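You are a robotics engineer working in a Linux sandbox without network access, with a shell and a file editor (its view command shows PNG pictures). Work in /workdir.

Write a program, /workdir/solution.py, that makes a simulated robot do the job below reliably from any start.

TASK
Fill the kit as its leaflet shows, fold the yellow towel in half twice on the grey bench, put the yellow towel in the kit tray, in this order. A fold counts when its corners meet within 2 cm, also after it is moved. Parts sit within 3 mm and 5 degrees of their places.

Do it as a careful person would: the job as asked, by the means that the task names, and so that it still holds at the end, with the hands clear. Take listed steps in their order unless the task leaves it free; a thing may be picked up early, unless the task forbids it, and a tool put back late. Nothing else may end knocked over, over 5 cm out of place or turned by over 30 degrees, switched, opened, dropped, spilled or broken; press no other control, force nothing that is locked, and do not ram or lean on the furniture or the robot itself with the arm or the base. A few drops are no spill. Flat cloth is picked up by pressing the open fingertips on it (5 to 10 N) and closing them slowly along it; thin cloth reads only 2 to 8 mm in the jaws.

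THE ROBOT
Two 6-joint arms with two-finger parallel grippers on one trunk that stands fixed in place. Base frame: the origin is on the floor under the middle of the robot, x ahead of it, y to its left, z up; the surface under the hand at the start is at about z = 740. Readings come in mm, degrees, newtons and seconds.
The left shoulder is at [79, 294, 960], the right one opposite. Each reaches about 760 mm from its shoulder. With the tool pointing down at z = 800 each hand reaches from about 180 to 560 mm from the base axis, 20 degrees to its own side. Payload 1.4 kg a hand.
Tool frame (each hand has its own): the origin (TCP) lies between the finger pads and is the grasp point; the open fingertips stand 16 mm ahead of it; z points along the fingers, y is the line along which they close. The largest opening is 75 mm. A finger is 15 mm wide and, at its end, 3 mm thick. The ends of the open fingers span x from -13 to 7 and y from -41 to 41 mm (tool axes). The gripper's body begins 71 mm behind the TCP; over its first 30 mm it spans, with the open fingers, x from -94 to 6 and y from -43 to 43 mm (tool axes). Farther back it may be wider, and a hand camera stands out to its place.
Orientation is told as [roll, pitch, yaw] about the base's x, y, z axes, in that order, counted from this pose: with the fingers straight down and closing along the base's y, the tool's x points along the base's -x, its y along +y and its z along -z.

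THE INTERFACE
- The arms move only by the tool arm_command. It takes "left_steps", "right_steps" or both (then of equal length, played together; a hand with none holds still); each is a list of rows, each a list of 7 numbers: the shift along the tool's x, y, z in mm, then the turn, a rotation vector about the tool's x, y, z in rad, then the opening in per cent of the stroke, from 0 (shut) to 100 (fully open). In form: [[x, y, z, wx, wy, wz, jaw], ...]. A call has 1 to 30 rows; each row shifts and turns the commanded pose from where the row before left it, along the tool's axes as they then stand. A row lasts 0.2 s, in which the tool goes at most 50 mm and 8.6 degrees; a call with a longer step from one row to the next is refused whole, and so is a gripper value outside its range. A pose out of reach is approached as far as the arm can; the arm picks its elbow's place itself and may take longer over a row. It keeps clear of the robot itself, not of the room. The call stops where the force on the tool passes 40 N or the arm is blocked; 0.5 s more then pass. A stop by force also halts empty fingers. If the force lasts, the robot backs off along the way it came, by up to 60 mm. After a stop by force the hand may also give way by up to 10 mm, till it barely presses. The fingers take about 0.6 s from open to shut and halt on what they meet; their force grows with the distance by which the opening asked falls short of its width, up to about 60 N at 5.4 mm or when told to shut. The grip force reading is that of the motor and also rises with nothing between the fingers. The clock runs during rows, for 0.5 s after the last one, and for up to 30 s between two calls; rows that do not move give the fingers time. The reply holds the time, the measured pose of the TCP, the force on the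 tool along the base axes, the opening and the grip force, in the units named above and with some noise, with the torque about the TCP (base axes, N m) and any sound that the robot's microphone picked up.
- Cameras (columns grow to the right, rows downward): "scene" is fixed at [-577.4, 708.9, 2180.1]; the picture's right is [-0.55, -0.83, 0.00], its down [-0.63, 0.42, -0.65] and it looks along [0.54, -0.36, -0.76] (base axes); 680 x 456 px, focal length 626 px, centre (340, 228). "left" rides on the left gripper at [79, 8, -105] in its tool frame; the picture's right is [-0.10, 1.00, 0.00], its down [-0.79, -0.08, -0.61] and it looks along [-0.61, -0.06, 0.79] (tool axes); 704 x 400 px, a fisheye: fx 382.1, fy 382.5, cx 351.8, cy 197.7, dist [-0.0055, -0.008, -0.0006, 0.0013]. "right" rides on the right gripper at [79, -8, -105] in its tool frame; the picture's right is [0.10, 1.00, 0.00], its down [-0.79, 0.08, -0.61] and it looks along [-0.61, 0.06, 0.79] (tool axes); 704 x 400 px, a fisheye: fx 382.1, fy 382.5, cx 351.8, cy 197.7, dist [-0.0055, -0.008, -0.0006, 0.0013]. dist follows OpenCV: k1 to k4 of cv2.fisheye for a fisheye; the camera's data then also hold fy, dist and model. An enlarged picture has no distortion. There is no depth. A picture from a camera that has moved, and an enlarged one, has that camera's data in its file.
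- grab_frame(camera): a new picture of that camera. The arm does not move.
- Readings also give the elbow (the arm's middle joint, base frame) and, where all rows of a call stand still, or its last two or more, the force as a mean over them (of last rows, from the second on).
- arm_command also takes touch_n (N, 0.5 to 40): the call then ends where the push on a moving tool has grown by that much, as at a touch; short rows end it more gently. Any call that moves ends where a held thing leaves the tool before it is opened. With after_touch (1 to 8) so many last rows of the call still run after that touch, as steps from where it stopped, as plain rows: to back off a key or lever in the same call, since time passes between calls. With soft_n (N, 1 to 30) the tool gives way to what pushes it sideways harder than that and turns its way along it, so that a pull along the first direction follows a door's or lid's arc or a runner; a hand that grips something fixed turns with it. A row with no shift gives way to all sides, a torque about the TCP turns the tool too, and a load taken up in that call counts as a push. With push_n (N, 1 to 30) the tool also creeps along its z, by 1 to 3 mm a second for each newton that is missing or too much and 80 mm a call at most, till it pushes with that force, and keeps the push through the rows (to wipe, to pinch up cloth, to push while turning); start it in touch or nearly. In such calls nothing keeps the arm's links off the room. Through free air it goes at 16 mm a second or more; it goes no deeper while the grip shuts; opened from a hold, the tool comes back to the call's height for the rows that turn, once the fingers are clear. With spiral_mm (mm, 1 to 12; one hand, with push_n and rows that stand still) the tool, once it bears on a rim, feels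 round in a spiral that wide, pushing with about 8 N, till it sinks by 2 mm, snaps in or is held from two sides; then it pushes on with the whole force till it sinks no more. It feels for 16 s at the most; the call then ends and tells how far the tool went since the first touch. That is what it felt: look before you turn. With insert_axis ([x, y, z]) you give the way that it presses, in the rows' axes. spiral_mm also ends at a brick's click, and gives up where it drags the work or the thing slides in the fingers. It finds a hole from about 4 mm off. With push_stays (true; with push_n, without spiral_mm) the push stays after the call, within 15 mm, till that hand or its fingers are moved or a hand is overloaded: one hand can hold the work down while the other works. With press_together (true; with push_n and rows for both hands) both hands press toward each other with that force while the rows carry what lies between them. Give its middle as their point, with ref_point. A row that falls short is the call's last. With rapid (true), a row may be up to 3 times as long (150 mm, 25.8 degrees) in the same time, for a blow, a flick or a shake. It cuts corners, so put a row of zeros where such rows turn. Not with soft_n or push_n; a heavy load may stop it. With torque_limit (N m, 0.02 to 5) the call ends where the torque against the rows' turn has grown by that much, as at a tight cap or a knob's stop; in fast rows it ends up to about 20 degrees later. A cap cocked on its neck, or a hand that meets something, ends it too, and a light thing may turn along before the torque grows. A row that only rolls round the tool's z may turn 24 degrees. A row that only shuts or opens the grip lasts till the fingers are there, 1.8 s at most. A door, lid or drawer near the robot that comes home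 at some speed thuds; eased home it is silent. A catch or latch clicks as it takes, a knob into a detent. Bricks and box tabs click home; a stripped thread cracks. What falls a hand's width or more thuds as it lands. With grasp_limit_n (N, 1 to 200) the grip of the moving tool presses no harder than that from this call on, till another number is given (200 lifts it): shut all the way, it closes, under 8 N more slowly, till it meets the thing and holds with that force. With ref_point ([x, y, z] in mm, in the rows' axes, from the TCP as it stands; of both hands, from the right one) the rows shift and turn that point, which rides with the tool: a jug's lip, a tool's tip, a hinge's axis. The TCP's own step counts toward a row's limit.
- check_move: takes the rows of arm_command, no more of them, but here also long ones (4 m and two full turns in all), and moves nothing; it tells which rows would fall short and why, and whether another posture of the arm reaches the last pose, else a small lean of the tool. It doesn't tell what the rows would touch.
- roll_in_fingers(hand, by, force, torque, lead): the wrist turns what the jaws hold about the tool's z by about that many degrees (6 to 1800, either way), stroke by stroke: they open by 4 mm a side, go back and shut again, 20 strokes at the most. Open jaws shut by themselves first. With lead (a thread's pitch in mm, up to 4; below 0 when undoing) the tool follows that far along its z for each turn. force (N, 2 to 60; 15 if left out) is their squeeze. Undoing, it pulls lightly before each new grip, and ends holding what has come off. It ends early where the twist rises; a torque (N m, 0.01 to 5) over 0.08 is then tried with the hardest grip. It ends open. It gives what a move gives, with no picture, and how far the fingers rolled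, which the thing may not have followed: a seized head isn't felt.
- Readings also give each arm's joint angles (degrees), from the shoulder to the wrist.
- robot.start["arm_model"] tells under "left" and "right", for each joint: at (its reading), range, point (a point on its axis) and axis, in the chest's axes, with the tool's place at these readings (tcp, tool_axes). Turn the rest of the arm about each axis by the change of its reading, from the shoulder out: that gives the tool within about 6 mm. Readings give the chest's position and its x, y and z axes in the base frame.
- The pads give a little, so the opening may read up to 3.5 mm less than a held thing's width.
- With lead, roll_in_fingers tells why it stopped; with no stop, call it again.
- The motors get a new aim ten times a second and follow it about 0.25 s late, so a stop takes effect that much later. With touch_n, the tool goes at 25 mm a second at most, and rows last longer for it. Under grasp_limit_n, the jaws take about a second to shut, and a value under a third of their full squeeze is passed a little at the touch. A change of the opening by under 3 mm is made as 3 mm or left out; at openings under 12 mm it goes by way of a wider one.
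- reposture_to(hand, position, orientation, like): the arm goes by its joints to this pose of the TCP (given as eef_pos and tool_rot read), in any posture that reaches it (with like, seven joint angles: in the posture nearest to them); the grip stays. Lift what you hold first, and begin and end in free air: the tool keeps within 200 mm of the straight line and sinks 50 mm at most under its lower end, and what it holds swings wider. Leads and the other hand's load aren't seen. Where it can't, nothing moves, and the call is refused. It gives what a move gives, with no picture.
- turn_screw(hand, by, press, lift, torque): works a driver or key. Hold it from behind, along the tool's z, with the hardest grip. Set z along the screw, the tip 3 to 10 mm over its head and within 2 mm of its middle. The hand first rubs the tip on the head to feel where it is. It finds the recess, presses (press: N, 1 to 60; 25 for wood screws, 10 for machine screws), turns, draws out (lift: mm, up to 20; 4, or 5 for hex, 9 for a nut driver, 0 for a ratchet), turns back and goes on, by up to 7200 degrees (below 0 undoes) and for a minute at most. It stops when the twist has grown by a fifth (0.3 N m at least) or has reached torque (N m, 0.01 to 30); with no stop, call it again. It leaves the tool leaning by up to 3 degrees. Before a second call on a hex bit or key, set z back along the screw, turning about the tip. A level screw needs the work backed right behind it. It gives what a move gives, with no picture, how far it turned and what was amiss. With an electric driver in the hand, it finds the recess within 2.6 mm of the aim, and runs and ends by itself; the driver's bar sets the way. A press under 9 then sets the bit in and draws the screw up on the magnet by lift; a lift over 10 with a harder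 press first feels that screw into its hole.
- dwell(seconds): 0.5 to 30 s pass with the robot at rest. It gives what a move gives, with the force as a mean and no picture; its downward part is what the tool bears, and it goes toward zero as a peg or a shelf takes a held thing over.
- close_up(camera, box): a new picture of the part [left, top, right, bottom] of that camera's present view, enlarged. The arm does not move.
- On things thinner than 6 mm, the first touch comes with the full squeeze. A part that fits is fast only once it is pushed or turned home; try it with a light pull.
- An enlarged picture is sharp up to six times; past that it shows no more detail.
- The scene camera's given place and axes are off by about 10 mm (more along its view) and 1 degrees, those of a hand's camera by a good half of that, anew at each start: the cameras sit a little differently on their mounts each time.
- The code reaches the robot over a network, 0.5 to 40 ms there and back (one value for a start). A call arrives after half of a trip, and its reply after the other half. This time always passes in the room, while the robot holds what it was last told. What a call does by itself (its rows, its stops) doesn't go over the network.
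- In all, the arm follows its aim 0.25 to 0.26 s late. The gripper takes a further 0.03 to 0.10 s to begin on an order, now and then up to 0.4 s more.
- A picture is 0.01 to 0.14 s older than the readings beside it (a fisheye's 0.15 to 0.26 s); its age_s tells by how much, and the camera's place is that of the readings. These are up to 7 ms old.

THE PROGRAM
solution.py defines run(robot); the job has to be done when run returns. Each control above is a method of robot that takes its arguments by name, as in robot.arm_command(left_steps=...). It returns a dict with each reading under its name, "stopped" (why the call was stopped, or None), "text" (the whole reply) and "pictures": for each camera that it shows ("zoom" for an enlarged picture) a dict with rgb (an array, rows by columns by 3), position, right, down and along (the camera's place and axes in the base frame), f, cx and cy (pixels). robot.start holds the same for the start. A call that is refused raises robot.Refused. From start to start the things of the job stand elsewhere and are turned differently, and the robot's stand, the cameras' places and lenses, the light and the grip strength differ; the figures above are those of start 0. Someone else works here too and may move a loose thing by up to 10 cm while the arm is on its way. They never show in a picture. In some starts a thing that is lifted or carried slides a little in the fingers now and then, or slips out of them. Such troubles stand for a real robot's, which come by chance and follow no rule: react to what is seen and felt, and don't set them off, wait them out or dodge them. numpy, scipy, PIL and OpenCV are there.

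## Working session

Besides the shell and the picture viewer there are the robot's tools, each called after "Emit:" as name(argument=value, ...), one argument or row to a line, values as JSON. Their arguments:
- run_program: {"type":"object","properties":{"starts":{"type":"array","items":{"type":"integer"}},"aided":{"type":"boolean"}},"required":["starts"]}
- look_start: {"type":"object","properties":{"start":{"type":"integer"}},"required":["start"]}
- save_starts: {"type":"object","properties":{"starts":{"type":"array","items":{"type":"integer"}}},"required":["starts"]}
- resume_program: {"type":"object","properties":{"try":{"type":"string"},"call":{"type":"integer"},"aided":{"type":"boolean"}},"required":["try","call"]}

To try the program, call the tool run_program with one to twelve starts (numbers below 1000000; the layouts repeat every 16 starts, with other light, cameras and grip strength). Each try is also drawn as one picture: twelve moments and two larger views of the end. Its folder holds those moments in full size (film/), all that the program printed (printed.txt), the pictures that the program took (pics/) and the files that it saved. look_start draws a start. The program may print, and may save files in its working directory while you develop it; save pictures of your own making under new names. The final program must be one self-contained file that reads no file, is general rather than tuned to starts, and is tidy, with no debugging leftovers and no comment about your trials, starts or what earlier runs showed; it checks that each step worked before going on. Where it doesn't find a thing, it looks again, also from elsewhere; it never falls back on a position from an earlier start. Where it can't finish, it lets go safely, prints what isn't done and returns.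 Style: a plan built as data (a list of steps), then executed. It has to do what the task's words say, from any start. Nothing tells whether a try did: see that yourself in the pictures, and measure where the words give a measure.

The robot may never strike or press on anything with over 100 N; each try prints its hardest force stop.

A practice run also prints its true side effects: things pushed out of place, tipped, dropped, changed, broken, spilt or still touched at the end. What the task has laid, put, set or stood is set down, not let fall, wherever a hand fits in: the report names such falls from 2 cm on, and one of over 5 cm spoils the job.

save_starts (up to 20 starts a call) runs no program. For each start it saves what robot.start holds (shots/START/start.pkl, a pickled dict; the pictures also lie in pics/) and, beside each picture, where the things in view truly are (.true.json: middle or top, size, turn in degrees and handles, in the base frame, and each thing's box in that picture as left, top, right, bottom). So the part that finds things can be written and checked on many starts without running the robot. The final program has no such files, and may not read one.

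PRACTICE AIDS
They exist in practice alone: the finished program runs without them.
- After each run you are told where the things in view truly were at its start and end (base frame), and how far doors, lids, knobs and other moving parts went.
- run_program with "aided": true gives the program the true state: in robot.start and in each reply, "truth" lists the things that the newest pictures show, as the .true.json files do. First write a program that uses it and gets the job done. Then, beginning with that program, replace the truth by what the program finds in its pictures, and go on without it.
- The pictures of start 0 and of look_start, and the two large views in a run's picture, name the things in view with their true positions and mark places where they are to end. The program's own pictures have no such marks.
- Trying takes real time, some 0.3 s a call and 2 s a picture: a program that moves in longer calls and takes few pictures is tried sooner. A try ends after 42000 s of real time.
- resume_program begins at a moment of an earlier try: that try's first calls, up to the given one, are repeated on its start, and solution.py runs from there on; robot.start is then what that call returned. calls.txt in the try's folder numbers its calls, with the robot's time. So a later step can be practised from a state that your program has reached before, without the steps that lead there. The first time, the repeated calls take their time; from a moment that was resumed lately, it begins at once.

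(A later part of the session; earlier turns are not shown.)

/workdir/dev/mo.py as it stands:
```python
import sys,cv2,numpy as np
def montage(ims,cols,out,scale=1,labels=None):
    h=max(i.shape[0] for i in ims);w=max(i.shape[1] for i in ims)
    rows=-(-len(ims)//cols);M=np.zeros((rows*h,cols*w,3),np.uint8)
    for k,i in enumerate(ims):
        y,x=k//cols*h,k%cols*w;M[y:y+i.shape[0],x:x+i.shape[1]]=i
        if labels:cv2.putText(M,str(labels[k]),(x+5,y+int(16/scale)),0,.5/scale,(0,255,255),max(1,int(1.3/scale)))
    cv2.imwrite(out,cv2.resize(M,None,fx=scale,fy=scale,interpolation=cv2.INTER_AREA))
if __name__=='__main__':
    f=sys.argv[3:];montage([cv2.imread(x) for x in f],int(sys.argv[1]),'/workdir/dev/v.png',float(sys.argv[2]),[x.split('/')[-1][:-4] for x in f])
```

```bash
cd /workdir && cat src/h_cloth.py; cat fl.sh; cat dev/u6.py
```

```text
# ---------------------------------------------------------------- handling cloth

PINCH_FORCE, PINCH_SPAN, PINCH_INSET = 7.0, 58.0, 36.0
# Turns of a hand about the axes of a hanger, those that disturb the cloth least coming first.
NUDGE_COST = np.array([1, 0.3, 1.3])
NUDGES = np.array(sorted(itertools.product(range(-72, 73, 8), repeat=3), key=lambda angles: length(NUDGE_COST * angles)))
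IMPOSSIBLE = 1000


def tip_pose(place, axes):
    """The hand's pose with the lowest edge of its fingertips at this place."""
    drop = np.minimum(axes[..., 2, 0] * 7, axes[..., 2, 0] * -13)
    return pose(place - FINGERTIP * axes[..., 2] - drop[..., None] * UP, axes)


def hand_room(work, arm, tools, opening=20.0):
    """How freely the hand can take each pose; negative where it cannot."""
    room = np.minimum(arm.slack(tools) - 2, arm.body_room(tools) - 8)
    shape = hand_points(arm, opening)
    points, margin = apply_each(tools[room > 0], shape), np.where(shape[:, 2] > -20, -10, 8)
    rooms = [points[..., 2] - margin, work.leaflet_room(points) - 10, work.tray_room(points) - margin / 2,
             parts_room(work, points, None) - 4]
    room[room > 0] = np.minimum(room[room > 0], np.min(rooms, (0, 2), initial=10))
    return room


def cheapest(choices):
    """Given each hand's poses with their costs: the best set in which the arms keep apart, and its cost."""
    picks = {arm: np.argsort(costs)[:90] for arm, (_, costs) in choices.items()}
    tools, costs = ([choices[arm][column][pick] for arm, pick in picks.items()] for column in (0, 1))
    total = costs[0]
    if len(choices) == 2:
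        total = np.add.outer(*costs) + crowding(arms_apart(*zip(choices, tools)) / 3 - 7)
    best = np.unravel_index(np.argmin(total), total.shape)
    return {arm: poses[k] for arm, poses, k in zip(choices, tools, best)}, total[best]


def crowding(room):
    """The cost of having so little room."""
    return 5 * np.maximum(5 - room, 0) + IMPOSSIBLE * (room <= 0)


def eased(work, tools, bar=np.eye(4)):
    """The poses nearest to these that the hands can take with their fingertips in the same places."""
    for count, enough in ((1, 15), (300, IMPOSSIBLE), (len(NUDGES), np.inf)):
        turns = bar[:3, :3] @ turn(np.radians(NUDGES[:count])) @ bar[:3, :3].T
        choices = {}
        for arm, tool in tools.items():
            poses = pose(apply(tool, FINGERTIP * UP), turns @ tool[:3, :3]) @ pose(-FINGERTIP * UP)
            choices[arm] = poses, length(NUDGES[:count] * NUDGE_COST) + crowding(hand_room(work, arm, poses))
        best, cost = cheapest(choices)
        if cost < enough:
            break
    return best


def glide(work, stations, step, rest=0, bar=np.eye(4)):
    """Take the fingertips through these sets of poses, the hands turning only as far as they must."""
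    path = [{arm: arm.aim for arm in stations[0]}]
    for station in stations:
        tools = eased(work, station, bar)
        if max(gap(path[-1][arm], tools[arm])[1] for arm in tools) > 12:
            path.append(eased(work, {arm: blend(path[-1][arm], tools[arm], 0.5) for arm in tools}, bar))
        path.append(tools)
    work.move({arm: [tools[arm] for tools in path[1:]] for arm in path[0]}, step, rest)
    if max(gap(arm.tool, tool)[0] for arm, tool in path[-1].items()) > 35:
        raise Failure("the hands did not get where they were sent")


def pinches(work, arm, place, axes, yaws, tilt=0.0):
    """Poses with their costs for a pinch along one of the headings `axes`, the middle one for choice.

    The hand faces roughly one of the `yaws`; `tilt` lowers the finger at the back.
    """
    axis, yaw, lean = (values.ravel() for values in np.meshgrid(axes, yaws, np.arange(-30, 55, 3)))
    tilts = turn(np.radians(tilt) * raised(toward(axis - 90)))
    tools = tip_pose(place, tilts @ hand_axes(axis + 90 * np.sign(wrapped(yaw - axis)), lean))
    room = np.minimum(hand_room(work, arm, tools, 55), arm.slack(shifted(tools, 40 * UP)))
    return tools, abs(lean) + 1.7 * abs(axis - np.mean(axes)) + 12 * abs(arm.angles_for(tools)[:, 5]) + crowding(room)


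def plan_pinch(work, places, axes, yaws, play=0, hands=None):
    """The best hands and poses for pinches at one or two places on the bench, or None."""
    places, slews = raised(places), np.arange(-play, play + 1, 10)
    places[:, 2] = TRAY_FLOOR * (work.tray_room(places + UP) < 0)
    teams = [arms for arms in itertools.permutations(hands or work.arms, len(places))
             if (places[0] - places[-1]) @ (arms[0].shoulder - arms[-1].shoulder) >= 0]
    plans = [cheapest({arm: pinches(work, arm, place, axis + slews, yaw)
                       for arm, place, axis, yaw in zip(arms, places, axes, yaws)}) for arms in teams]
    tools, cost = min(plans, key=lambda plan: plan[1])
    return tools if cost < IMPOSSIBLE else None


def holds(arm):
    return arm.squeeze > 1.2 and arm.width > 1.5


def hover(work, tools, openings):
    """Bring the open hands over these poses, each from its own side."""
    for arm in work.arms:
        if arm not in tools:
            work.park(arm)
    above = eased(work, {arm: work.outward(arm, shifted(tools[arm], 85 * UP), 120 * (len(tools) - 1)) for arm in tools})
    for arm, opening in zip(tools, np.broadcast_to(openings, len(tools))):
        arm.jaw = opening
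    for arm in sorted(above, key=work.is_parked):
        work.reach(arm, above[arm], 120)
    work.move({arm: [shifted(tool, 55 * UP)] for arm, tool in tools.items()}, step=20, rest=1)


def pinch(work, tools, openings=PINCH_SPAN, anchor=None):
    """Press the open fingertips on the cloth and gather it into a ridge; a hand that misses tries again, opened wider."""
    hover(work, tools, openings)
    for _ in range(3):
        work.move({arm: [shifted(tool, 12 * UP)] for arm, tool in tools.items()}, step=20, rest=1)
        work.move({arm: [shifted(tool, UP)] for arm, tool in tools.items()}, step=6)
        work.bear_down(tools, PINCH_FORCE)
        if anchor is not None:
            ways = {arm: unit(raised(arm.tool[:3, 1]) * (arm.tool[:3, 1] @ (anchor - arm.tool[:3, 3]))) for arm in tools}
            work.move({arm: [arm.preloaded(arm.tool, PINCH_FORCE * (0.3 * way - UP))] for arm, way in ways.items()}, step=6)
        clamp(work, tools, anchor)
        tools = {arm: tool for arm, tool in tools.items() if not holds(arm)}
        if not tools:
            return
        full(work, *tools)
        work.move({arm: [shifted(tool, 25 * UP)] for arm, tool in tools.items()}, step=12)
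        work.set_jaws({arm: STROKE for arm in tools})
    raise Failure("the fingers did not catch the cloth")


def work_jaws(work, arms, opening, anchor=None):
    """Take the jaws slowly to this opening; the finger nearer to the point `anchor` stays in its place."""
    count, paths, openings = int(max(abs(arm.jaw - opening) for arm in arms) / 4.4) + 1, {}, {}
    for arm in arms:
        way = arm.aim[:3, 1] * [1, 1, abs(arm.aim[2, 1]) > 0.4]
        way *= 0 if anchor is None else np.sign(way @ (anchor - arm.aim[:3, 3]))
        openings[arm] = [*np.linspace(arm.jaw, opening, count)[1:], opening, opening]
        paths[arm] = [shifted(arm.aim, (arm.jaw - jaw) / 2 * way) for jaw in openings[arm]]
    work.follow(paths, openings, grasp_limit_n=9)


def clamp(work, arms, anchor=None):
    """Shut the jaws gently on the cloth, and harder where it resists."""
    work_jaws(work, arms, 0, anchor)
    log('pinch', *[(a.hand[0], a.width) for a in arms])
    wads = {arm: 0 for arm in arms if arm.width > 7}
    if wads:
        work.set_jaws(wads, grasp_limit_n=35)
        log('wad', *[a.width for a in wads])


class Hanger:
    """The hands that hold the cloth, moved as one rigid bar.

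    The bar's frame lies midway between the fingertips, with y along the bar; the cloth trails along x.
    """

    def __init__(self, work, arms, trailing):
        tips = [apply(arm.tool, FINGERTIP * UP) for arm in arms]
        if len(tips) == 2:
            trailing += wrapped(heading(tips[0] - tips[1]) + 90 - trailing, 180)
        self.work = work
        self.frame = pose(raised(np.mean(tips, 0)), yawed(trailing))
        self.hands = {arm: inverse(at_height(self.frame, tip[2])) @ arm.tool for arm, tip in zip(arms, tips)}
        self.sides = {arm: np.sign(round(apply(hand, FINGERTIP * UP)[1])) for arm, hand in self.hands.items()}

    @property
    def place(self):
        return self.frame[:2, 3]

    @property
    def loaded(self):
        return all(map(holds, self.hands))

    def go(self, frames, step=25.0, rest=0):
        """Carry the bar through these frames."""
        spans = [(*ends, int(max(np.divide(gap(*ends), (170, 35)))) + 1) for ends in zip([self.frame, *frames], frames)]
        frames = [blend(first, second, (k + 1) / count) for first, second, count in spans for k in range(count)]
        glide(self.work, [{arm: frame @ hand for arm, hand in self.hands.items()} for frame in frames], step, rest, frames[-1])
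        self.frame = frames[-1]

    def widen(self, distance):
        self.hands = {arm: shifted(hand, [0, self.sides[arm] * distance / 2, 0]) for arm, hand in self.hands.items()}

    def tighten(self):
        """Draw the hands apart till the cloth holds them back; returns how far apart they are then."""
        for _ in range(10):
            self.widen(24)
            self.go([self.frame], 6, 1)
            asked, span = (length(np.subtract(*(apply(tool, FINGERTIP * UP) for tool in tools)))
                           for tools in (self.hands.values(), [arm.tool for arm in self.hands]))
            if asked - span > 11 or not self.loaded:
                break
        log('taut', asked, span)
        self.widen(span - asked - 3)
        return span

    def trail(self, end, stations, step):
        """Trail the cloth onto the bench toward the frame `end`; a station is a distance from it, a height and a tilt."""
        frames = [end @ twist([x, 0, z, 0, -tilt, 0]) for x, z, tilt in stations]
        self.go(frames[:1], 22, 4)
        log('bar', tips(self.work, levelled(self.frame)), rel(levelled(self.frame)))
        say(self.work, 'hung')
        self.go(frames[1:], step, 1)
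        say(self.work, 'laid')
        self.work.expect_towel(end, [-50, -180], [stations[0][1] + 20, 180])

    def withdraw(self):
        """Rise from the cloth and feel that none of it has stayed between the fingers."""
        self.widen(90)
        self.go([at_height(levelled(self.frame), 110)])
        self.work.set_jaws({arm: 0 for arm in self.hands}, grasp_limit_n=200)
        say(self.work, 'free')
        if any(map(holds, self.hands)):
            raise Failure("the cloth clings to the fingers")

    def lay_out(self, end, hang, run):
        """Lay out cloth that hangs that far down over the distance `run`, and smooth out the pinched ridges.

        The hands come down toward the cloth, so that a drooping corner is not tucked under; that leaves a pleat.
        """
        beyond = end @ pose([40, 0, 0])
        tools = {arm: beyond @ hand for arm, hand in self.hands.items()}
        tools, cost = cheapest({arm: pinches(self.work, arm, raised(apply(tool, FINGERTIP * UP)),
                                             heading(tool[:3, 1]) + np.arange(-60, 61, 10), heading(tool[:3, 1]) - 90)
                                for arm, tool in tools.items()})
        log('release', round(cost), told(tools))
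        self.hands = {arm: inverse(beyond) @ tool for arm, tool in tools.items()}
        stations = [(run, hang + 30), (run - 30, hang - 10), (0.8 * hang, 0.75 * hang), (0.48 * hang, 0.45 * hang), (20, 55)]
        self.trail(end, [(min(x, run), z, 0) for x, z in stations], 25)
        self.widen(-16)
        self.go([end @ pose([30, 0, 36]), end @ pose([60, 0, 3])], 7)
        self.work.bear_down(self.hands, 4)
        work_jaws(self.work, self.hands, STROKE, apply(end, [hang, 0, 0]))
        say(self.work, 'open')
        self.go([end @ pose(45 * UP)], 12)
        self.withdraw()

    def double(self, end, hang, run, clearance, tilt):
        """Lift cloth by its middle till its halves hang together, and draw it down flat over the distance `run`.

        The ends brush the bench for a long way first, so that no corner is tucked under.
        """
        self.go([at_height(self.frame, z) for z in (60, hang + 35)], 15)
        log('lifted', tips(self.work, levelled(self.frame)), rel(levelled(self.frame)))
        self.go([end @ pose([run, 0, hang + 30])], 22)
        stations = [(run, hang + clearance, 0), (run - 20, hang - 3, 0), (run - 75, hang - 27, 0.2), (20, 18, 1), (0, 9, 1)]
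        self.trail(end, np.array(stations) * [1, 1, tilt], 15)


def smooth(work, tips, slack, middle):
    """Draw two opposite corners of the open towel apart by `slack`, and brush their tips outward and flat.

    The corner that lies nearer to the point `middle` goes farther.
    """
    ways = unit(tips - tips[::-1])
    axis = heading(ways[0])
    tools = plan_pinch(work, tips - 34 * ways, [axis] * 2, [(axis - 90, axis + 90)] * 2, 60)
    if tools is None:
        raise Failure("the towel's corners cannot be reached")
    log('smooth', told(tools), round(slack))
    draws = np.clip(slack / 2 + ways @ (middle - tips.mean(0)), 0, slack)

    def station(distances, z):
        shifts = raised(np.c_[distances] * ways, z)
        return eased(work, {arm: shifted(tool, shift) for (arm, tool), shift in zip(tools.items(), shifts)})

    def pressing(distances):
        return {arm: arm.preloaded(tool, -5 * UP) for arm, tool in station(distances, 0).items()}

    hover(work, tools, 0)
    for stations in ([station(0, 15), station(0, 2), pressing(0), pressing(0), pressing(draws)],
                     [station(draws + x, z) for x, z in ((0, 6), (30, 5), (28, 1))] + [pressing(draws + 28)]):
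        work.move({arm: [poses[arm] for poses in stations] for arm in tools}, step=8, rest=1)
        say(work, 'stroked')
    glide(work, [station(draws + 28, z) for z in (20, 90)], 20)


def pat(work, corner, sweep=False):
    """Press a corner of the cloth flat; with `sweep`, first brush it outward in case it has turned over."""
    way = toward(corner.inward)
    tools = plan_pinch(work, [corner.apex + 18 * way], [corner.inward], [corner.inward + np.array([-90, 90])], 80)
    if tools:
        stations = [(48, 40), (48, 7), (26, 9), (8, 14), (-2, 8), (-4, 3)] if sweep else [(0, 25), (0, 4)]
        hover(work, tools, 0)
        work.move({arm: [shifted(tool, raised(x * way, z)) for x, z in stations] for arm, tool in tools.items()}, 7, 1)
        work.bear_down(tools, 4)
        work.move({arm: [shifted(tool, 60 * UP)] for arm, tool in tools.items()}, step=12)
#!/bin/bash
# fold logs of runs matching $1, from step $2 up to step $3
cd /workdir; for r in $(ls runs | grep -E "$1"); do echo "== $r"; awk -v a=${2:-11} -v b=${3:-19} '/CP next/{k=$4;next} (k>=a&&k<=b)||k==""' runs/$r/out.txt | grep -v -E " hold |seated|plan seats| take |refind|'jar'| down 1 |left the tool${4:+|$4}" | sed 's/\.\([] ,]\)/\1/g; s/ ,/,/g; s/, /,/g; s/lying end/LE/' | cut -c1-${5:-150}; done
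import os,re,sys,numpy as np
for r in sorted(os.listdir('../runs')):
    if not re.search(sys.argv[1],r) or not os.path.exists(f'../runs/{r}/out.txt'):continue
    L=open(f'../runs/{r}/out.txt').read().split('\n');first=True
    for i,l in enumerate(L):
        if ' F1 ' in l and 'hung' in L[i+1] and 'laid' in L[i+2]:
            g=lambda s:np.array(eval(re.findall(r'\[\[[-\d,\[\]]*\]\]$',s.strip())[0]),float)
            try:P,H,E=g(l),g(L[i+1]),g(L[i+2])
            except: continue
            o=[np.argmax(P[:,:2]@d) for d in((-1,-1),(1,-1),(-1,1),(1,1))] # bottom R, top R, bottom L, top L
            P,H,E=P[o],H[o],E[o];y=E[3,:2]-E[1,:2];y/=np.linalg.norm(y);R=np.array([[y[1],-y[0],0],[*y,0],[0,0,1]])
            f=lambda v:'%4d%4d'%tuple((R@v)[:2]);z=re.findall(r' z(-?\d+)',L[i+1]);yaw=dict(re.findall(r"'(.)', (-?\d+)",l))
            print(r[:3],'%2s'%r[9:],''.join('+' if int(yaw.get(h,0))%360<180 else '-' for h in 'rl'),'R z0%3d hung'%P[0,2],f(H[0]-H[1]),'z%3d%3d'%(H[0,2]-int(z[1])+148,H[1,2]-int(z[1])+148),'>',f(E[0]-E[1]),' | L z0%3d hung'%P[2,2],f(H[2]-H[3]),'z%3d%3d'%(H[2,2]-int(z[0])+148,H[3,2]-int(z[0])+148),'>',f(E[2]-E[3]))
```

```bash
cd /workdir && cat dev/dbg.py; grep -n -A40 '^F2' runs/149_start10/printed.txt | cut -c1-260 | head -60
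```

```text
import pickle, time
np.set_printoptions(precision=1,suppress=True,linewidth=200)
_T0=time.time()
def log(*a):
    import re
    t=' '.join(map(str,a));t=re.sub(r'np\.\w+|array|, dtype=\w+|[()]','',t);t=re.sub(r'(\.\d\d)\d+',r'\1',t);t=re.sub(r' +',' ',t).replace('[ ','[').replace(' ]',']')
    with open('out.txt','a') as f:print(f'{getattr(Rig,"n",0)}:',t,file=f)
_call=Rig.call;Rig.n=0;SETTLE=[];Rig.truth={};VIEWS=[]
def _dcall(self,control,**k):
    r=_call(self,control,**k);Rig.n+=1;self.last=r
    for t in r.get('truth') or []:
        if 'centre' in t:Rig.truth[t['name']]=t
    if r.get('stopped') and 'touch' not in str(r['stopped']):log('STOP',r['stopped'])
    if 'out of reach' in r.get('text',''):log('REACH',[l[:11]+l[56:190] for l in r['text'].split('\n') if 'out of reach' in l],*([[np.degrees(a.angles_for(a.aim)).round() for a in self.arms],arms_apart(*[(a,a.aim[None]) for a in self.arms])] if 'other arm' in r['text'] else []))
    return r
Rig.call=_dcall
_look=Rig.look
def _dlook(self,arm,at=None):
    v=_look(self,arm,at);d=dict(v.__dict__);d['clear']=(v.clear>0);VIEWS.append(dict(view=d,n=Rig.n,hand=arm.hand,tool=arm.tool,width=arm.width,truth=dict(Rig.truth),T0=getattr(Rig,'T0',None),tag=getattr(self,'tag','')));return v
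Rig.look=_dlook
def save_state(w,f='state.pkl'):
    pickle.dump(dict(arms=[(a.rough_stand,a.errors) for a in w.arms],truth=Rig.truth,extra={k:v for k,v in w.__dict__.items() if k in('tray','leaflet','bench')}),open(f,'wb'))
def save_views():
    for v in VIEWS:
        d=v['view'];d['rgb']=cv2.imencode('.jpg',d['rgb'],[cv2.IMWRITE_JPEG_QUALITY,97,cv2.IMWRITE_JPEG_SAMPLING_FACTOR,cv2.IMWRITE_JPEG_SAMPLING_FACTOR_444])[1];d['clear']=cv2.imencode('.png',np.uint8(d['clear']))[1]
    pickle.dump(VIEWS,open('views.pkl','wb'))
def load_state(w,S):
    for a,(r,e) in zip(w.arms,S['arms']):a.rough_stand=r;a.set_errors(e);a.calibrated=True
    w.__dict__.update(S['extra']);Rig.truth.update(S['truth'])
def TT():
    t=Rig.truth['kit tray'];return inverse(pose([*t['centre'][:2],740],yawed(t['yaw']+90)))
import traceback
def guarded(f):
    def run(robot):
        try:f(robot)
        except Failure as e:log('FAILURE',e)
        except Exception:open('out.txt','a').write(traceback.format_exc()[-900:])
        finally:save_views();log('real time',round(time.time()-_T0))
    return run

import os,hashlib
def startup(robot):
    w=Workplace(robot);key=hashlib.md5(robot.start['pictures']['scene']['rgb'][::40,::40].tobytes()[:0]+repr((robot.start['pictures']['scene']['position'],robot.start['left_eef_pos'])).encode()).hexdigest()[:8];f=f'/workdir/dev/cal/{key}.pkl'
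    if os.path.exists(f):
        load_state(w,pickle.load(open(f,'rb')));w.set_jaws({a:0 for a in w.arms});w.park(w.left)
    else:
        find_tray(w)
        for h in HANDS:calibrate_arm(w,h)
        save_state(w,f)
    return w
def C():return apply(Rig.T0,Rig.truth['yellow towel']['own_corners']).round().astype(int) if 'yellow towel' in Rig.truth else np.zeros(0)
def CC():
    c=C()
    if not len(c):return ''
    if np.ptp(c[:,:2],axis=0).max()<60:
        c=c[np.argsort(c[:,2],kind='stable')];return f'{c[0].tolist()} {(c[1:]-c[0]).tolist()} SPREAD {length(c[:,None]-c).max():.0f}'.replace(', ',',')
    return str(c.tolist()).replace(', ',',')
SNAP={}
def snap(w,a,r=50):
    w.tag='end';w.look(a,apply(a.tool,np.array(list(itertools.product((-r*.8,r*.8),(-r,r),(16,))))+[15,0,0]))
def peek(w,p=None,r=200):
    S=View(pickle.load(open(SCENE,'rb'))['pictures']['scene'])
    p=np.mean([apply(a.tool,[0,0,16]) for a in w.arms if not w.is_parked(a)],0) if p is None else p
    c=S.project(apply(inverse(w.right.stand),p));h=r*626/1800
    pic=w.call('close_up',camera='scene',box=[int(c[0]-1.4*h),int(c[1]-h),int(c[0]+1.4*h),int(c[1]+h)])['pictures']['zoom']
    v=View(pic);d=dict(v.__dict__);d['clear']=v.clear>0;VIEWS.append(dict(view=d,n=Rig.n,hand='scene',truth=dict(Rig.truth),T0=Rig.T0,tag='snap'))
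SCENE='/workdir/shots/0/start.pkl'
def full(w,*arms):
    for a in arms:w.tag='snap';w.look(a)
def say(w,t,extra=None):
    log(t,*[f'{a.width}/{a.squeeze}N z{apply(a.tool,[0,0,16])[2]:.0f}' for a in w.arms],CC() if extra is None else [e.round() for e in extra.values()])
    if t in SNAP.get(Rig.k,''):peek(w)
    if t.upper() in SNAP.get(Rig.k,''):full(w,*w.arms)
def show(w):
    s=w.towel;f,size,stray=s.rectangle()
    log('shape',round(s.share,2),f[:2,3].round(),round(heading(f[:3,0])),size.round(),round(stray),[round(c.bluntness) for c in s.quadrangle()] if stray<30 else '',CC())
def mark(w):checkpoint(w,Rig.k,'mark')
def _key(r):return '/workdir/dev/cp/%.1f_%.0f_%.0f.pkl'%(r['clock'],*[np.round(sum(r[h+'_eef_pos'])/5) for h in HANDS])
def checkpoint(w,k,name):
    r=w.call('dwell',seconds=.5);rb=w.robot;w.robot=None
    import io,sys
    S=dict(w=_plain(w),n=Rig.n,k=k,truth=Rig.truth,T0=getattr(Rig,'T0',None),pos=r['left_eef_pos']+r['right_eef_pos']);pickle.dump(S,open(_key(r),'wb'));pickle.dump(S,open(f'cp{Rig.n}.pkl','wb'));w.robot=rb;log('CP next',k,name,'t',r['clock'],round(time.time()-_T0))
def _plain(w):
    d=dict(w.__dict__);d.pop('last',0);d.pop('left');d.pop('right');d['arms']=[{**a.__dict__,'lens':{**a.lens.__dict__,'rgb':None,'clear':np.uint8(a.lens.clear)}} for a in w.arms]
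    d['orders']=[o.__dict__ for o in w.orders];d['parts']={w.orders.index(o):p.__dict__ for o,p in w.parts.items()};d['filled']=[w.orders.index(o) for o in w.filled];d['towel']=w.towel and w.towel.__dict__;return d
def _mk(c,d):o=c.__new__(c);o.__dict__.update(d);return o
def _work(d):
    w=_mk(Workplace,d);w.left,w.right=w.arms=[_mk(Arm,{**a,'lens':_mk(View,a['lens'])}) for a in d['arms']];w.orders=[_mk(Part,o) for o in d['orders']]
    w.parts={w.orders[i]:_mk(Part,p) for i,p in d['parts'].items()};w.filled={w.orders[i] for i in d['filled']};w.towel=d['towel'] and _mk(Shape,d['towel']);return w
def restore(robot):
    import glob
    r=robot.start
    if r['clock']==0:
        Rig.truth.update({t['name']:t for t in r.get('truth') or [] if 'centre' in t})
        w=startup(robot)
        if Rig.truth:Rig.T0=TT()
        return w,0
    L=[pickle.load(open(f,'rb')) for f in glob.glob('/workdir/dev/cp/*.pkl') if abs(float(f.split('/')[-1].split('_')[0])-r['clock'])<.35]
    S=min(L,key=lambda S:length(np.subtract(S['pos'],r['left_eef_pos']+r['right_eef_pos'])));w=_work(S['w']);w.robot=robot;[a.note(r) for a in w.arms];Rig.n=S['n'];Rig.truth.update(S['truth']);Rig.T0=S['T0'];return w,S['k']
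def steps(robot,first=None,last=99,fails=99,snaps={}):
    SNAP.update(snaps)
    w,k=restore(robot);k=max(k,3) if first is None else first;L=JOB+TIDYING;F=Counter()
    w.__dict__.setdefault('towel_area',raised(grid([-170,170],[150,550],30)).reshape(-1,3));w.__dict__.setdefault('towel_trailing',0);w.towel and w.towel.__dict__.setdefault('trailing',0);w.__dict__.setdefault('towel_size',np.array([320,335]))
    while k<min(len(L),last):
        s=L[k];Rig.k=k
        try:s.action(w,*s.arguments);k+=1
        except (Failure,robot.Refused) as e:
            log('FAIL',s.task,e);let_go(w);F[s]+=1;k-=s.back
            if F[s]==s.tries or sum(v for q,v in F.items() if q.action not in(smooth_towel,spread_towel) and L.index(q)>8)>=fails:last=0
        checkpoint(w,k,s.action.__name__)
    return w

def rel(f):return str(apply(inverse(f),apply(Rig.T0,Rig.truth['yellow towel']['own_corners'])).round().astype(int).tolist()).replace(', ',',') if 'yellow towel' in Rig.truth else ''
def told(T):return T and [(a.hand[0],round(heading(t[:3,1])-90),round(-np.degrees(np.arcsin(t[2,0])))) for a,t in T.items()]
def tips(w,f):return [apply(inverse(f)@a.tool,16*UP).round() for a in w.arms]
def closeups(w):
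    f,size,_=w.towel.rectangle();w.tag='close';a=min(w.arms,key=w.is_parked)
    w.look(a,raised(np.r_[w.towel.points-25,w.towel.points+25,w.towel.points+[25,-25],w.towel.points-[25,-25]]));VIEWS[-1].update(outline=w.towel.points,k=Rig.k);w.tag=''
    if Rig.k in(16,19):
        q=w.towel.quadrangle()[1];p=raised(q.apex+18*toward(q.inward)+45*np.array([[1,1],[1,-1],[-1,1],[-1,-1]]),5)
        w.face(a,p,within=330,normal=unit(np.r_[-toward(q.inward-30),.9]),steepness=.5);w.tag='slant';w.look(a,p);w.tag='';VIEWS[-1].update(outline=w.towel.points,k=Rig.k)
```

```bash
cd /workdir && ./fl.sh '^149_start(0|1|3|7|1[0-5])$' 12 15 'pinch|free|shape' 200
```

```text
== 149_start0
318: F1 ['r',-268,0,'l',-268,0] [[-2,138,1],[-4,-137,1]] [[131,-171,1],[-140,-165,2],[-136,168,1],[128,156,12]]
321: lifted [[-1,140,171],[1,-138,170]] [[1,-165,28],[-7,-163,29],[-8,168,29],[4,159,35]]
323: bar [[-3,137,144],[1,-139,151]] [[0,-169,10],[-8,-168,10],[-9,164,3],[4,156,13]]
323: hung 2.4/12.8N z144 2.4/12.1N z151 [[-11,-234,10],[-17,-229,10],[159,52,3],[166,38,13]]
326: laid 2.5/12.7N z4 2.4/11.8N z8 [[-79,-186,2],[-81,-184,1],[93,100,1],[83,94,14]]
337: F2 72 ['l',-31,45,'r',-31,-12]
344: wad 3.4
345: tent [-62 9 63] [[43,-128,3],[43,-127,1],[55,145,1],[49,135,14]]
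350: wad 9.6
350: ridge 9.6 [[-62,9,63],[50,0,14]] [[49,-119,3],[48,-118,1],[62,125,1],[56,115,14]]
352: lifted [[3,58,166],[-3,-60,166]] [[-18,-92,58],[-17,-93,50],[-15,-56,39],[-14,-67,59]]
354: bar [[1,59,141],[-3,-59,140]] [[-11,-89,28],[-10,-88,21],[-11,-62,16],[-8,-75,36]]
354: hung 3.2/37.1N z141 9.4/32.2N z140 [108,14,16] [[18,-19,5],[17,-20,12],[10,-8,20]] SPREAD 29
355: laid 3.4/36.8N z9 9.4/32.1N z10 [44,-64,1] [[-3,-36,1],[-6,5,2],[-6,-36,4]] SPREAD 41
361: alone 0.1/0.0N z207 9.4/31.9N z10 [43,-63,1] [[-2,-37,2],[-6,5,2],[-6,-36,5]] SPREAD 42
363: turned 0.1/0.0N z207 20.4/0.2N z17 [25,-58,1] [[32,-20,2],[-6,-6,2],[30,-25,5]] SPREAD 41
== 149_start1
481: F1 ['l',-269,0,'r',-269,0] [[-1,-135,1],[-4,140,1]] [[-138,162,1],[131,167,3],[138,-167,1],[-132,-165,1]]
484: lifted [[-0,139,172],[1,-141,172]] [[10,-160,34],[-3,-161,32],[-5,172,32],[-3,161,35]]
486: bar [[-2,138,144],[2,-141,150]] [[-4,-163,11],[-15,-163,10],[-13,169,3],[-4,159,12]]
486: hung 2.5/12.3N z144 2.5/11.8N z150 [[30,-227,11],[21,-221,10],[198,59,3],[201,46,12]]
489: laid 2.5/12.3N z6 2.5/12.1N z8 [[-39,-181,3],[-41,-181,1],[135,104,1],[133,96,2]]
500: F2 74 ['l',-31,42,'r',-31,-18]
507: tent [-60 7 67] [[41,-131,3],[41,-133,1],[50,151,1],[53,144,2]]
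512: wad 4.1
512: ridge 4.1 [[-60,7,67],[52,0,18]] [[52,-112,3],[52,-116,1],[61,127,1],[63,119,2]]
514: lifted [[0,57,170],[-4,-60,169]] [[3,-78,52],[9,-79,45],[-16,-51,37],[-4,-61,52]]
516: bar [[1,57,145],[-5,-58,145]] [[5,-77,25],[17,-84,25],[-4,-52,14],[9,-68,33]]
516: hung 4.6/12.3N z145 4.4/31.1N z145 [146,27,14] [[24,-13,11],[37,-10,11],[20,-4,19]] SPREAD 40
517: laid 4.6/12.7N z10 4.4/32.5N z16 [82,-66,1] [[0,33,0],[3,6,0],[7,-9,2]] SPREAD 43
523: alone 0.0/18.2N z207 4.4/31.5N z16 [82,-66,1] [[0,33,0],[3,6,0],[7,-9,2]] SPREAD 43
525: turned 0.0/18.5N z207 19.8/0.1N z14 [56,-80,1] [[-21,24,0],[2,5,0],[11,-1,3]] SPREAD 41
== 149_start10
484: F1 ['l',85,0,'r',85,3] [[2,-132,4],[-2,131,-2]] [[-137,168,3],[127,166,1],[136,-166,1],[-133,-168,1]]
487: lifted [[-3,134,172],[4,-132,174]] [[8,-168,34],[5,-163,46],[-9,165,28],[7,163,28]]
489: bar [[-3,133,145],[1,-132,148]] [[3,-168,8],[-1,-163,20],[-12,165,3],[11,165,8]]
489: hung 2.3/12.1N z145 2.3/19.1N z148 [[1,-80,8],[0,-74,20],[164,211,3],[183,199,8]]
492: laid 2.3/11.7N z7 2.3/18.7N z10 [[-73,-32,7],[-77,-26,4],[100,256,2],[100,253,3]]
502: F2 75 ['l',-32,42,'r',-32,-15]
510: tent [-64 6 68] [[47,-136,9],[42,-134,7],[46,152,1],[48,149,3]]
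514: ridge 4.4 [[-64,6,68],[50,6,20]] [[51,-127,10],[46,-125,7],[55,133,1],[55,130,3]]
516: lifted [[1,59,170],[-1,-60,170]] [[12,-63,39],[14,-64,38],[46,-82,44],[59,-85,62]]
518: bar [[-1,61,143],[-2,-58,141]] [[11,-57,9],[12,-57,7],[42,-70,11],[55,-75,31]]
518: hung 3.9/9.7N z143 4.4/17.5N z141 [128,189,7] [[-1,-1,2],[31,11,4],[44,15,24]] SPREAD 53
519: laid 3.9/9.5N z11 4.4/17.6N z14 [48,135,1] [[29,-31,0],[20,-46,1],[-13,-9,3]] SPREAD 50
525: alone 0.0/0.0N z205 4.4/17.0N z14 [48,135,1] [[29,-32,0],[20,-47,1],[-13,-10,4]] SPREAD 51
527: turned 0.0/0.1N z205 20.2/0.0N z16 [7,53,1] [[1,16,0],[44,22,0],[50,7,1]] SPREAD 50
== 149_start11
308: F1 ['l',-264,0,'r',-264,0] [[-2,-132,2],[-2,134,-0]] [[-135,164,2],[131,143,15],[80,-184,1],[-136,-171,1]]
311: lifted [[-0,134,172],[-1,-132,169]] [[13,-161,32],[-23,-141,37],[-11,184,58],[-7,175,41]]
313: bar [[-2,132,144],[-0,-134,146]] [[7,-161,8],[-25,-144,14],[-9,181,26],[-5,174,15]]
313: hung 3.0/13.3N z144 2.4/12.4N z146 [[-24,-181,8],[-42,-149,14],[144,118,26],[144,110,15]]
316: laid 3.0/13.1N z6 2.4/12.7N z9 [[-103,-130,3],[-101,-121,1],[53,179,1],[64,163,1]]
328: F2 109 ['l',-30,45,'r',-30,-9]
335: wad 3.0
336: tent [-62 8 68] [[36,-131,3],[38,-127,1],[35,148,1],[49,136,1]]
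341: wad 9.0
341: ridge 9.0 [[-63,7,67],[45,5,14]] [[37,-126,4],[39,-122,1],[39,135,1],[54,118,2]]
343: lifted [[1,57,171],[0,-57,171]] [[-30,-77,46],[8,-70,34],[10,-75,30],[16,-94,94]]
345: bar [[-2,58,147],[-1,-55,142]] [[-18,-75,15],[8,-69,7],[9,-74,3],[20,-97,71]]
345: hung 3.3/34.6N z147 9.0/29.5N z142 [106,69,3] [[-4,3,4],[-19,-19,12],[24,-10,68]] SPREAD 73
346: laid 3.3/35.1N z10 9.0/30.4N z10 [-2,-47,1] [[41,47,0],[11,-10,0],[47,45,2]] SPREAD 66
352: alone 0.0/2.9N z209 9.0/30.0N z10 [-2,-47,1] [[10,-10,0],[40,47,1],[47,45,3]] SPREAD 66
354: turned 0.0/3.8N z209 19.5/0.1N z11 [[53,-85,1],[37,-26,2],[42,-22,5],[70,-85,2]]
== 149_start12
274: F1 ['l',86,0,'r',86,0] [[-1,-130,2],[-4,127,1]] [[-135,160,1],[130,162,8],[134,-171,1],[-134,-169,4]]
277: lifted [[0,131,171],[1,-131,172]] [[-8,-154,36],[-16,-159,32],[-19,170,36],[7,167,35]]
279: bar [[0,131,144],[-0,-129,146]] [[-13,-153,9],[-21,-158,6],[-22,170,9],[6,170,11]]
279: hung 2.6/12.3N z144 2.4/19.2N z146 [[38,-115,9],[28,-115,6],[203,163,9],[226,148,11]]
282: laid 2.6/12.0N z6 2.4/19.7N z7 [[-33,-82,3],[-36,-85,1],[144,198,1],[144,195,3]]
292: F2 74 ['l',-33,39,'r',-33,-21]
299: tent [-58 4 67] [[47,-133,2],[45,-138,1],[50,150,1],[53,147,3]]
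303: ridge 5.8 [[-59,4,67],[49,6,18]] [[49,-123,2],[48,-127,1],[55,137,1],[56,133,4]]
305: lifted [[0,54,168],[0,-57,167]] [[3,-62,37],[23,-64,35],[34,-69,34],[41,-66,46]]
307: bar [[0,54,143],[1,-54,143]] [[14,-60,11],[26,-60,10],[37,-66,9],[43,-63,22]]
307: hung 5.3/11.5N z143 5.4/9.4N z143 [197,142,9] [[-12,-3,1],[-21,-11,2],[3,6,13]] SPREAD 31
308: laid 5.3/11.1N z9 5.4/10.4N z17 [103,21,1] [[17,13,0],[3,4,1],[3,7,4]] SPREAD 21
314: alone 0.0/39.8N z204 5.4/10.2N z17 [103,21,1] [[17,13,0],[3,4,1],[3,7,4]] SPREAD 21
316: turned 0.0/40.3N z204 20.4/0.0N z12 [77,-22,1] [[4,22,0],[0,6,1],[0,9,4]] SPREAD 22
== 149_start13
568: F1 ['l',78,0,'r',78,3] [[1,-132,1],[-0,135,1]] [[135,-171,1],[-132,-161,11],[-134,169,1],[136,166,2]]
571: lifted [[-1,138,170],[2,-137,171]] [[-5,171,30],[13,161,33],[4,-167,33],[-1,-164,30]]
573: bar [[-4,137,142],[0,-136,145]] [[-7,171,2],[11,164,10],[-6,-164,7],[-11,-163,5]]
573: hung 2.6/12.1N z142 2.6/11.8N z145 [[170,108,2],[182,92,10],[-9,-176,7],[-13,-172,5]]
576: laid 2.6/11.6N z5 2.6/12.5N z7 [[102,151,2],[97,145,12],[-79,-133,3],[-79,-132,1]]
587: F2 74 ['l',-32,39,'r',-32,-21]
594: tent [-61 5 66] [[27,154,2],[28,145,12],[40,-139,3],[43,-140,1]]
598: ridge 4.6 [[-62,5,66],[48,4,16]] [[39,135,1],[44,117,11],[45,-126,3],[46,-128,1]]
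600: lifted [[1,57,170],[-2,-57,165]] [[10,-63,30],[15,-74,60],[-12,-62,39],[-1,-48,31]]
602: bar [[-2,58,140],[-1,-56,139]] [[20,-68,5],[27,-83,44],[-10,-62,10],[-10,-58,6]]
602: hung 4.6/12.8N z140 4.6/12.4N z139 [140,80,5] [[-29,-12,1],[-26,-15,5],[15,-6,39]] SPREAD 58
603: laid 4.6/12.5N z7 5.0/12.6N z16 [46,6,1] [[-2,18,0],[14,16,2],[5,-8,6]] SPREAD 28
609: alone 0.0/18.2N z203 5.0/12.9N z16 [36,15,1] [[-6,21,2],[11,22,4],[5,-3,8]] SPREAD 27
611: turned 0.0/17.5N z203 20.1/0.0N z10 [33,-55,1] [[-17,11,2],[-7,27,6],[3,6,13]] SPREAD 29
== 149_start14
297: F1 ['l',85,0,'r',85,3] [[-2,-135,1],[3,137,-2]] [[-131,171,2],[134,164,12],[134,-168,3],[-131,-158,13]]
300: lifted [[0,138,169],[2,-136,171]] [[12,-163,33],[-10,-164,36],[-10,168,27],[11,164,33]]
302: bar [[-2,138,142],[0,-136,150]] [[9,-163,12],[-23,-165,19],[-3,165,1],[17,164,11]]
302: hung 2.3/12.5N z142 2.3/13.8N z150 [[11,-182,12],[-17,-167,19],[173,103,1],[190,91,11]]
305: laid 2.3/13.0N z2 2.3/13.6N z9 [[-69,-133,5],[-73,-134,1],[104,152,1],[96,151,15]]
315: F2 73 ['l',-31,42,'r',-31,-15]
322: tent [-60 6 64] [[48,-132,5],[44,-136,1],[53,154,1],[46,146,15]]
327: wad 4.3
327: ridge 4.3 [[-60,6,65],[50,2,15]] [[52,-116,6],[46,-120,1],[60,131,1],[52,122,15]]
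329: lifted [[3,56,167],[-0,-57,169]] [[14,-59,49],[15,-46,38],[16,-45,34],[39,-42,54]]
331: bar [[1,57,142],[-4,-56,138]] [[10,-62,17],[24,-46,11],[10,-46,3],[32,-39,22]]
331: hung 3.9/10.2N z142 4.3/34.0N z138 [121,93,3] [[11,9,8],[11,-12,14],[12,20,19]] SPREAD 32
332: laid 4.3/10.0N z8 4.3/33.7N z14 [63,-7,2] [[-15,-43,4],[-4,-18,7],[-7,-24,16]] SPREAD 46
338: alone 0.0/8.3N z199 4.3/34.0N z14 [62,-7,2] [[-15,-44,5],[-4,-18,7],[-7,-23,16]] SPREAD 47
340: turned 0.0/8.3N z199 20.3/0.2N z16 [49,-68,2] [[-29,32,3],[-16,20,7],[-28,20,16]] SPREAD 43
== 149_start15
315: F1 ['r',-267,0,'l',-267,0] [[-5,137,0],[-3,-139,1]] [[129,-165,7],[-134,-164,19],[-138,164,1],[130,167,1]]
318: lifted [[0,139,172],[-0,-138,170]] [[6,-160,33],[-21,-159,34],[-7,167,34],[-4,164,34]]
320: bar [[-1,139,145],[2,-139,150]] [[6,-161,12],[-22,-160,13],[-6,166,8],[1,165,14]]
320: hung 2.3/12.4N z145 2.5/12.7N z150 [[-23,-130,12],[-46,-114,13],[141,153,8],[147,148,14]]
323: laid 2.3/12.2N z6 2.3/12.2N z7 [[-96,-80,9],[-105,-59,1],[71,202,1],[73,203,2]]
335: F2 84 ['l',-31,45,'r',-31,-9]
342: tent [-61 8 66] [[41,-129,11],[26,-115,1],[53,145,1],[52,147,2]]
346: ridge 4.9 [[-61,8,66],[52,4,15]] [[47,-112,11],[28,-106,1],[60,125,1],[61,116,2]]
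348: lifted [[2,58,170],[-2,-60,167]] [[-29,-83,62],[-1,-54,57],[-11,-43,36],[-23,-72,74]]
350: bar [[0,60,140],[-3,-58,137]] [[-21,-74,19],[0,-59,19],[-13,-57,2],[-7,-80,33]]
350: hung 3.8/19.6N z140 4.7/10.7N z137 [81,117,2] [[5,-18,17],[11,7,17],[20,-13,31]] SPREAD 39
351: laid 3.8/18.9N z8 4.9/11.0N z13 [26,35,1] [[4,-20,0],[4,29,4],[6,12,10]] SPREAD 49
357: alone 0.0/0.1N z205 4.9/10.8N z13 [25,35,1] [[4,-20,0],[4,29,4],[6,13,10]] SPREAD 49
359: turned 0.0/0.0N z205 19.8/0.0N z14 [28,-8,1] [[18,-8,0],[-24,16,5],[-8,9,12]] SPREAD 49
== 149_start3
541: F1 ['l',78,-3,'r',78,3] [[-1,-131,-2],[-1,134,-1]] [[-131,170,1],[131,166,8],[130,-167,1],[-136,-160,1]]
544: lifted [[0,134,170],[-1,-135,170]] [[-9,-165,36],[-16,-164,34],[0,167,30],[3,163,35]]
546: bar [[-1,135,145],[-1,-135,149]] [[-14,-166,14],[-22,-165,14],[-12,165,7],[3,162,16]]
546: hung 2.4/9.7N z145 2.4/12.5N z149 [[40,-71,14],[34,-66,14],[217,209,7],[228,198,16]]
549: laid 2.4/9.4N z6 2.4/12.1N z8 [[-24,-32,2],[-27,-33,1],[154,249,1],[153,245,2]]
560: F2 81 ['l',-33,45,'r',-33,-12]
567: wad 3.0
568: tent [-61 6 67] [[43,-133,3],[42,-140,1],[42,158,1],[43,153,3]]
572: ridge 4.3 [[-61,6,67],[46,3,15]] [[43,-129,2],[45,-127,1],[50,139,1],[50,129,3]]
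574: lifted [[-0,57,168],[-0,-54,167]] [[-12,-60,34],[0,-53,25],[4,-52,21],[10,-64,47]]
576: bar [[-0,58,141],[-1,-54,143]] [[0,-68,11],[15,-68,5],[22,-71,3],[25,-71,31]]
576: hung 3.2/33.4N z141 4.3/10.4N z143 [198,183,3] [[-7,-2,2],[-19,-12,8],[2,2,28]] SPREAD 32
577: laid 3.2/33.2N z11 4.3/11.1N z10 [110,86,1] [[7,-3,2],[18,-5,3],[6,-6,5]] SPREAD 19
583: alone 0.0/0.1N z201 4.3/11.0N z10 [110,86,1] [[7,-3,2],[18,-5,3],[6,-6,5]] SPREAD 19
585: turned 0.0/0.1N z201 20.2/0.0N z19 [65,47,1] [[7,3,2],[15,9,4],[8,-6,4]] SPREAD 18
== 149_start7
374: F1 ['l',-84,0,'r',-264,9] [[-3,-134,1],[-2,134,1]] [[-138,172,1],[132,167,8],[135,-167,1],[-134,-167,1]]
377: lifted [[0,137,170],[2,-139,170]] [[4,-170,31],[-13,-161,29],[-3,166,28],[11,164,32]]
379: bar [[-2,135,144],[0,-136,145]] [[-4,-168,5],[-19,-161,4],[-8,168,3],[8,167,11]]
379: hung 2.5/11.7N z144 2.5/11.4N z145 [[-36,-235,5],[-45,-221,4],[142,50,3],[155,41,11]]
382: laid 2.5/11.2N z7 2.3/11.7N z8 [[-106,-192,3],[-106,-188,1],[76,94,2],[75,90,3]]
392: F2 88 ['l',-32,45,'r',-32,-12]
399: tent [-60 4 69] [[47,-137,3],[47,-134,1],[51,143,1],[51,141,3]]
403: ridge 5.2 [[-61,4,69],[47,3,14]] [[57,-114,3],[56,-114,1],[62,119,1],[60,117,3]]
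405: lifted [[1,55,173],[-1,-57,169]] [[-14,-81,41],[-4,-80,47],[-24,-56,42],[-18,-61,52]]
407: bar [[-2,56,144],[-2,-55,141]] [[-3,-85,14],[8,-84,21],[-13,-53,15],[-8,-59,27]]
407: hung 4.4/11.3N z144 5.0/9.9N z141 [108,-3,14] [[-28,18,1],[8,9,7],[-21,17,13]] SPREAD 38
408: laid 4.4/11.1N z9 5.0/9.8N z15 [29,-103,1] [[0,20,1],[-5,14,2],[-3,43,4]] SPREAD 43
414: alone 0.0/0.2N z202 5.0/10.3N z14 [29,-103,1] [[1,20,1],[-5,14,2],[-3,43,3]] SPREAD 43
416: turned 0.0/0.1N z202 20.4/0.0N z12 [54,-68,1] [[-14,1,2],[-10,5,2],[-32,12,4]] SPREAD 34
```

```bash
cd /workdir && ls -ld --time-style=full-iso src_* | awk '{print $6,$7,$9}' | sort; for d in src_pull src_two src_bite src_hem src_face src_ridge src_mid; do echo "=== $d"; grep -h -A5 -E '^def fold' $d/*.py | grep -v -E '^\s+(\(|[a-z_]+[ ,.(])' | cut -c1-170; done; cd dev; cat vt.py | head -40
```

```text
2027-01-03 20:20:12.098494157 src_ridge
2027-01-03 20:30:29.481427661 src_bite
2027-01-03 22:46:40.270172134 src_pull
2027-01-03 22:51:24.741696068 src_face
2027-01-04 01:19:31.148268537 src_hem
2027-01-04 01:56:44.465643681 src_two
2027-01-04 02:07:43.373349617 src_mid
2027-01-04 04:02:52.558949868 src_c15
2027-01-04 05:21:57.192701555 src_c16
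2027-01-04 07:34:38.599517208 src_c17
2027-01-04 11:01:07.793572285 src_c19
=== src_pull
def folding_place(work, aside=0.0):
    """The middle of the stretch of bench that both hands reach best.

    With `aside` = 1, it lies as far left as suits the left hand at its far side and the right at its near side.
    """
--
def fold_once(work):
    """Hang the towel up by its far edge, trail its other edge onto the bench and bring the held edge down on that."""
--
def fold_again(work):
    """Hold the doubled towel's left end down, draw its right end over onto it, and stroke it flat."""
=== src_two
def fold_once(work):
    """Lift the towel by its middle line with both hands and lay it down doubled, the crease toward the robot."""
--
def fold_again(work):
    """Lift the doubled towel by its middle line and lay it down doubled again, the crease toward the tray."""
=== src_bite
def folding_place(work, aside=0.0):
    """The middle of the stretch of bench that both hands reach best.

    With `aside` = 1, it lies as far left as suits the left hand at its far side and the right at its near side.
    """
--
def fold(work, end, *bite):
    """Hang the towel up by its near edge, trail its free end onto the y axis of `end`, and lay the held end on it."""
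--
def fold_once(work):
    """Fold the towel's near edge onto its far edge."""


def fold_again(work):
    """Fold the doubled towel's near end onto its far end."""


=== src_hem
def fold_once(work):
    """Hang the towel up by its far hem, trail its other hem onto the bench and bring the held one down on that."""
--
def fold_again(work):
    """Turn the doubled towel's right end over onto its left end with the left hand, and stroke it flat."""
=== src_face
def folding_place(work, aside=0.0):
    """The middle of the stretch of bench that both hands reach best.

    With `aside` = 1, it lies as far left as suits the left hand at its far side and the right at its near side.
    """
--
def fold_once(work):
    """Hang the towel up by its far edge, trail its other edge onto the bench and bring the held edge down on that."""
--
def fold_again(work):
    """Hold the doubled towel's left end down and draw its right end over onto it."""
=== src_ridge
def folding_place(work, aside=0.0):
    """The middle of the stretch of bench that both hands reach best.

    With `aside` = 1, it lies as far left as suits the left hand at its far side and the right at its near side.
    """
--
def fold_once(work):
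    """Lift the towel by its middle line, so that its halves hang together, and lay it down doubled."""
--
def fold_again(work):
    """Lift the doubled towel by one end, trail its other end onto the bench, and lay the first on it."""
=== src_mid
def fold_once(work):
    """Lift the towel by its middle line with both hands and lay it down doubled, the crease toward the robot."""
--
def fold_again(work):
    """Lift the doubled towel by its middle and lay it down doubled again, the crease toward the tray.

    A pinch on top catches only the upper layer, so a first pinch at the crease raises a ridge through both.
    """
import sys,os
exec(open('/workdir/dev/sol.py').read())
from mo import montage
runs=sorted(os.listdir('/workdir/runs'))
R=runs[-int(sys.argv[1]):] if sys.argv[1].isdigit() and len(sys.argv[1])<3 else [r for r in runs if re.search(sys.argv[1],r)]
ims=[];lab=[]
for r in R:
    for l in views(r):
        if l['tag'] in sys.argv[2].split(','):
            im=l['view'].rgb[...,::-1];k=min(704/im.shape[1],400/im.shape[0]);im=cv2.resize(im,None,fx=k,fy=k,interpolation=cv2.INTER_AREA)[:400,:704];o=np.zeros((400,704,3),np.uint8);o[:im.shape[0],:im.shape[1]]=im;ims.append(o);lab.append(f"{r[:3]}s{r[9:]} {l['n']}")
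s=eval('slice(%s)'%sys.argv[5]) if len(sys.argv)>5 else slice(None)
montage(ims[s],min(len(ims[s]),int(sys.argv[3])),'v.png',float(sys.argv[4]),lab[s])
```

```bash
cd /workdir/dev && cat v6.py; python3 v6.py '^149_start(0|1|3|7|1[0-5])$' 14 15 6 0.45 | tail -3
```

```text
import sys,os
exec(open('/workdir/dev/sol.py').read())
from mo import montage
# args: regex, from-step, to-step, cols, scale
ims=[];lab=[];a,b,cols=map(int,sys.argv[2:5])
for r in sorted(os.listdir('/workdir/runs')):
    if not re.search(sys.argv[1],r):continue
    K=[(int(l.split(':')[0]),int(l.split()[3])) for l in open(f'../runs/{r}/out.txt') if 'CP next' in l]
    n0=max([n for n,k in K if k==a] or [0]);n1=min([n for n,k in K if n>n0 and not a<=k<=b] or [9999]);L=[l for l in views(r) if l['tag'] in('snap','close','slant') and n0-1<=l['n']<=n1]
    if len(sys.argv)>6:L=[L[i] for i in eval(sys.argv[6]) if -len(L)<=i<len(L)]
    for l in L[:cols]:
        im=l['view'].rgb[...,::-1];k=min(600/im.shape[1],400/im.shape[0]);im=cv2.resize(im,None,fx=k,fy=k,interpolation=cv2.INTER_AREA)[:400,:600];o=np.zeros((400,600,3),np.uint8);o[:im.shape[0],:im.shape[1]]=im;ims.append(o);lab.append(f"s{r[9:]} {l['n']}")
    while len(ims)%cols:ims.append(0*ims[0]);lab.append('')
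montage(ims,cols,'v.png',float(sys.argv[5]),lab)
```

```bash
cd /workdir/dev && python3 v6.py '^149_start(0|1|7|10|14|15)$' 13 16 5 0.62 | tail -3
```

```text
(no output)
```

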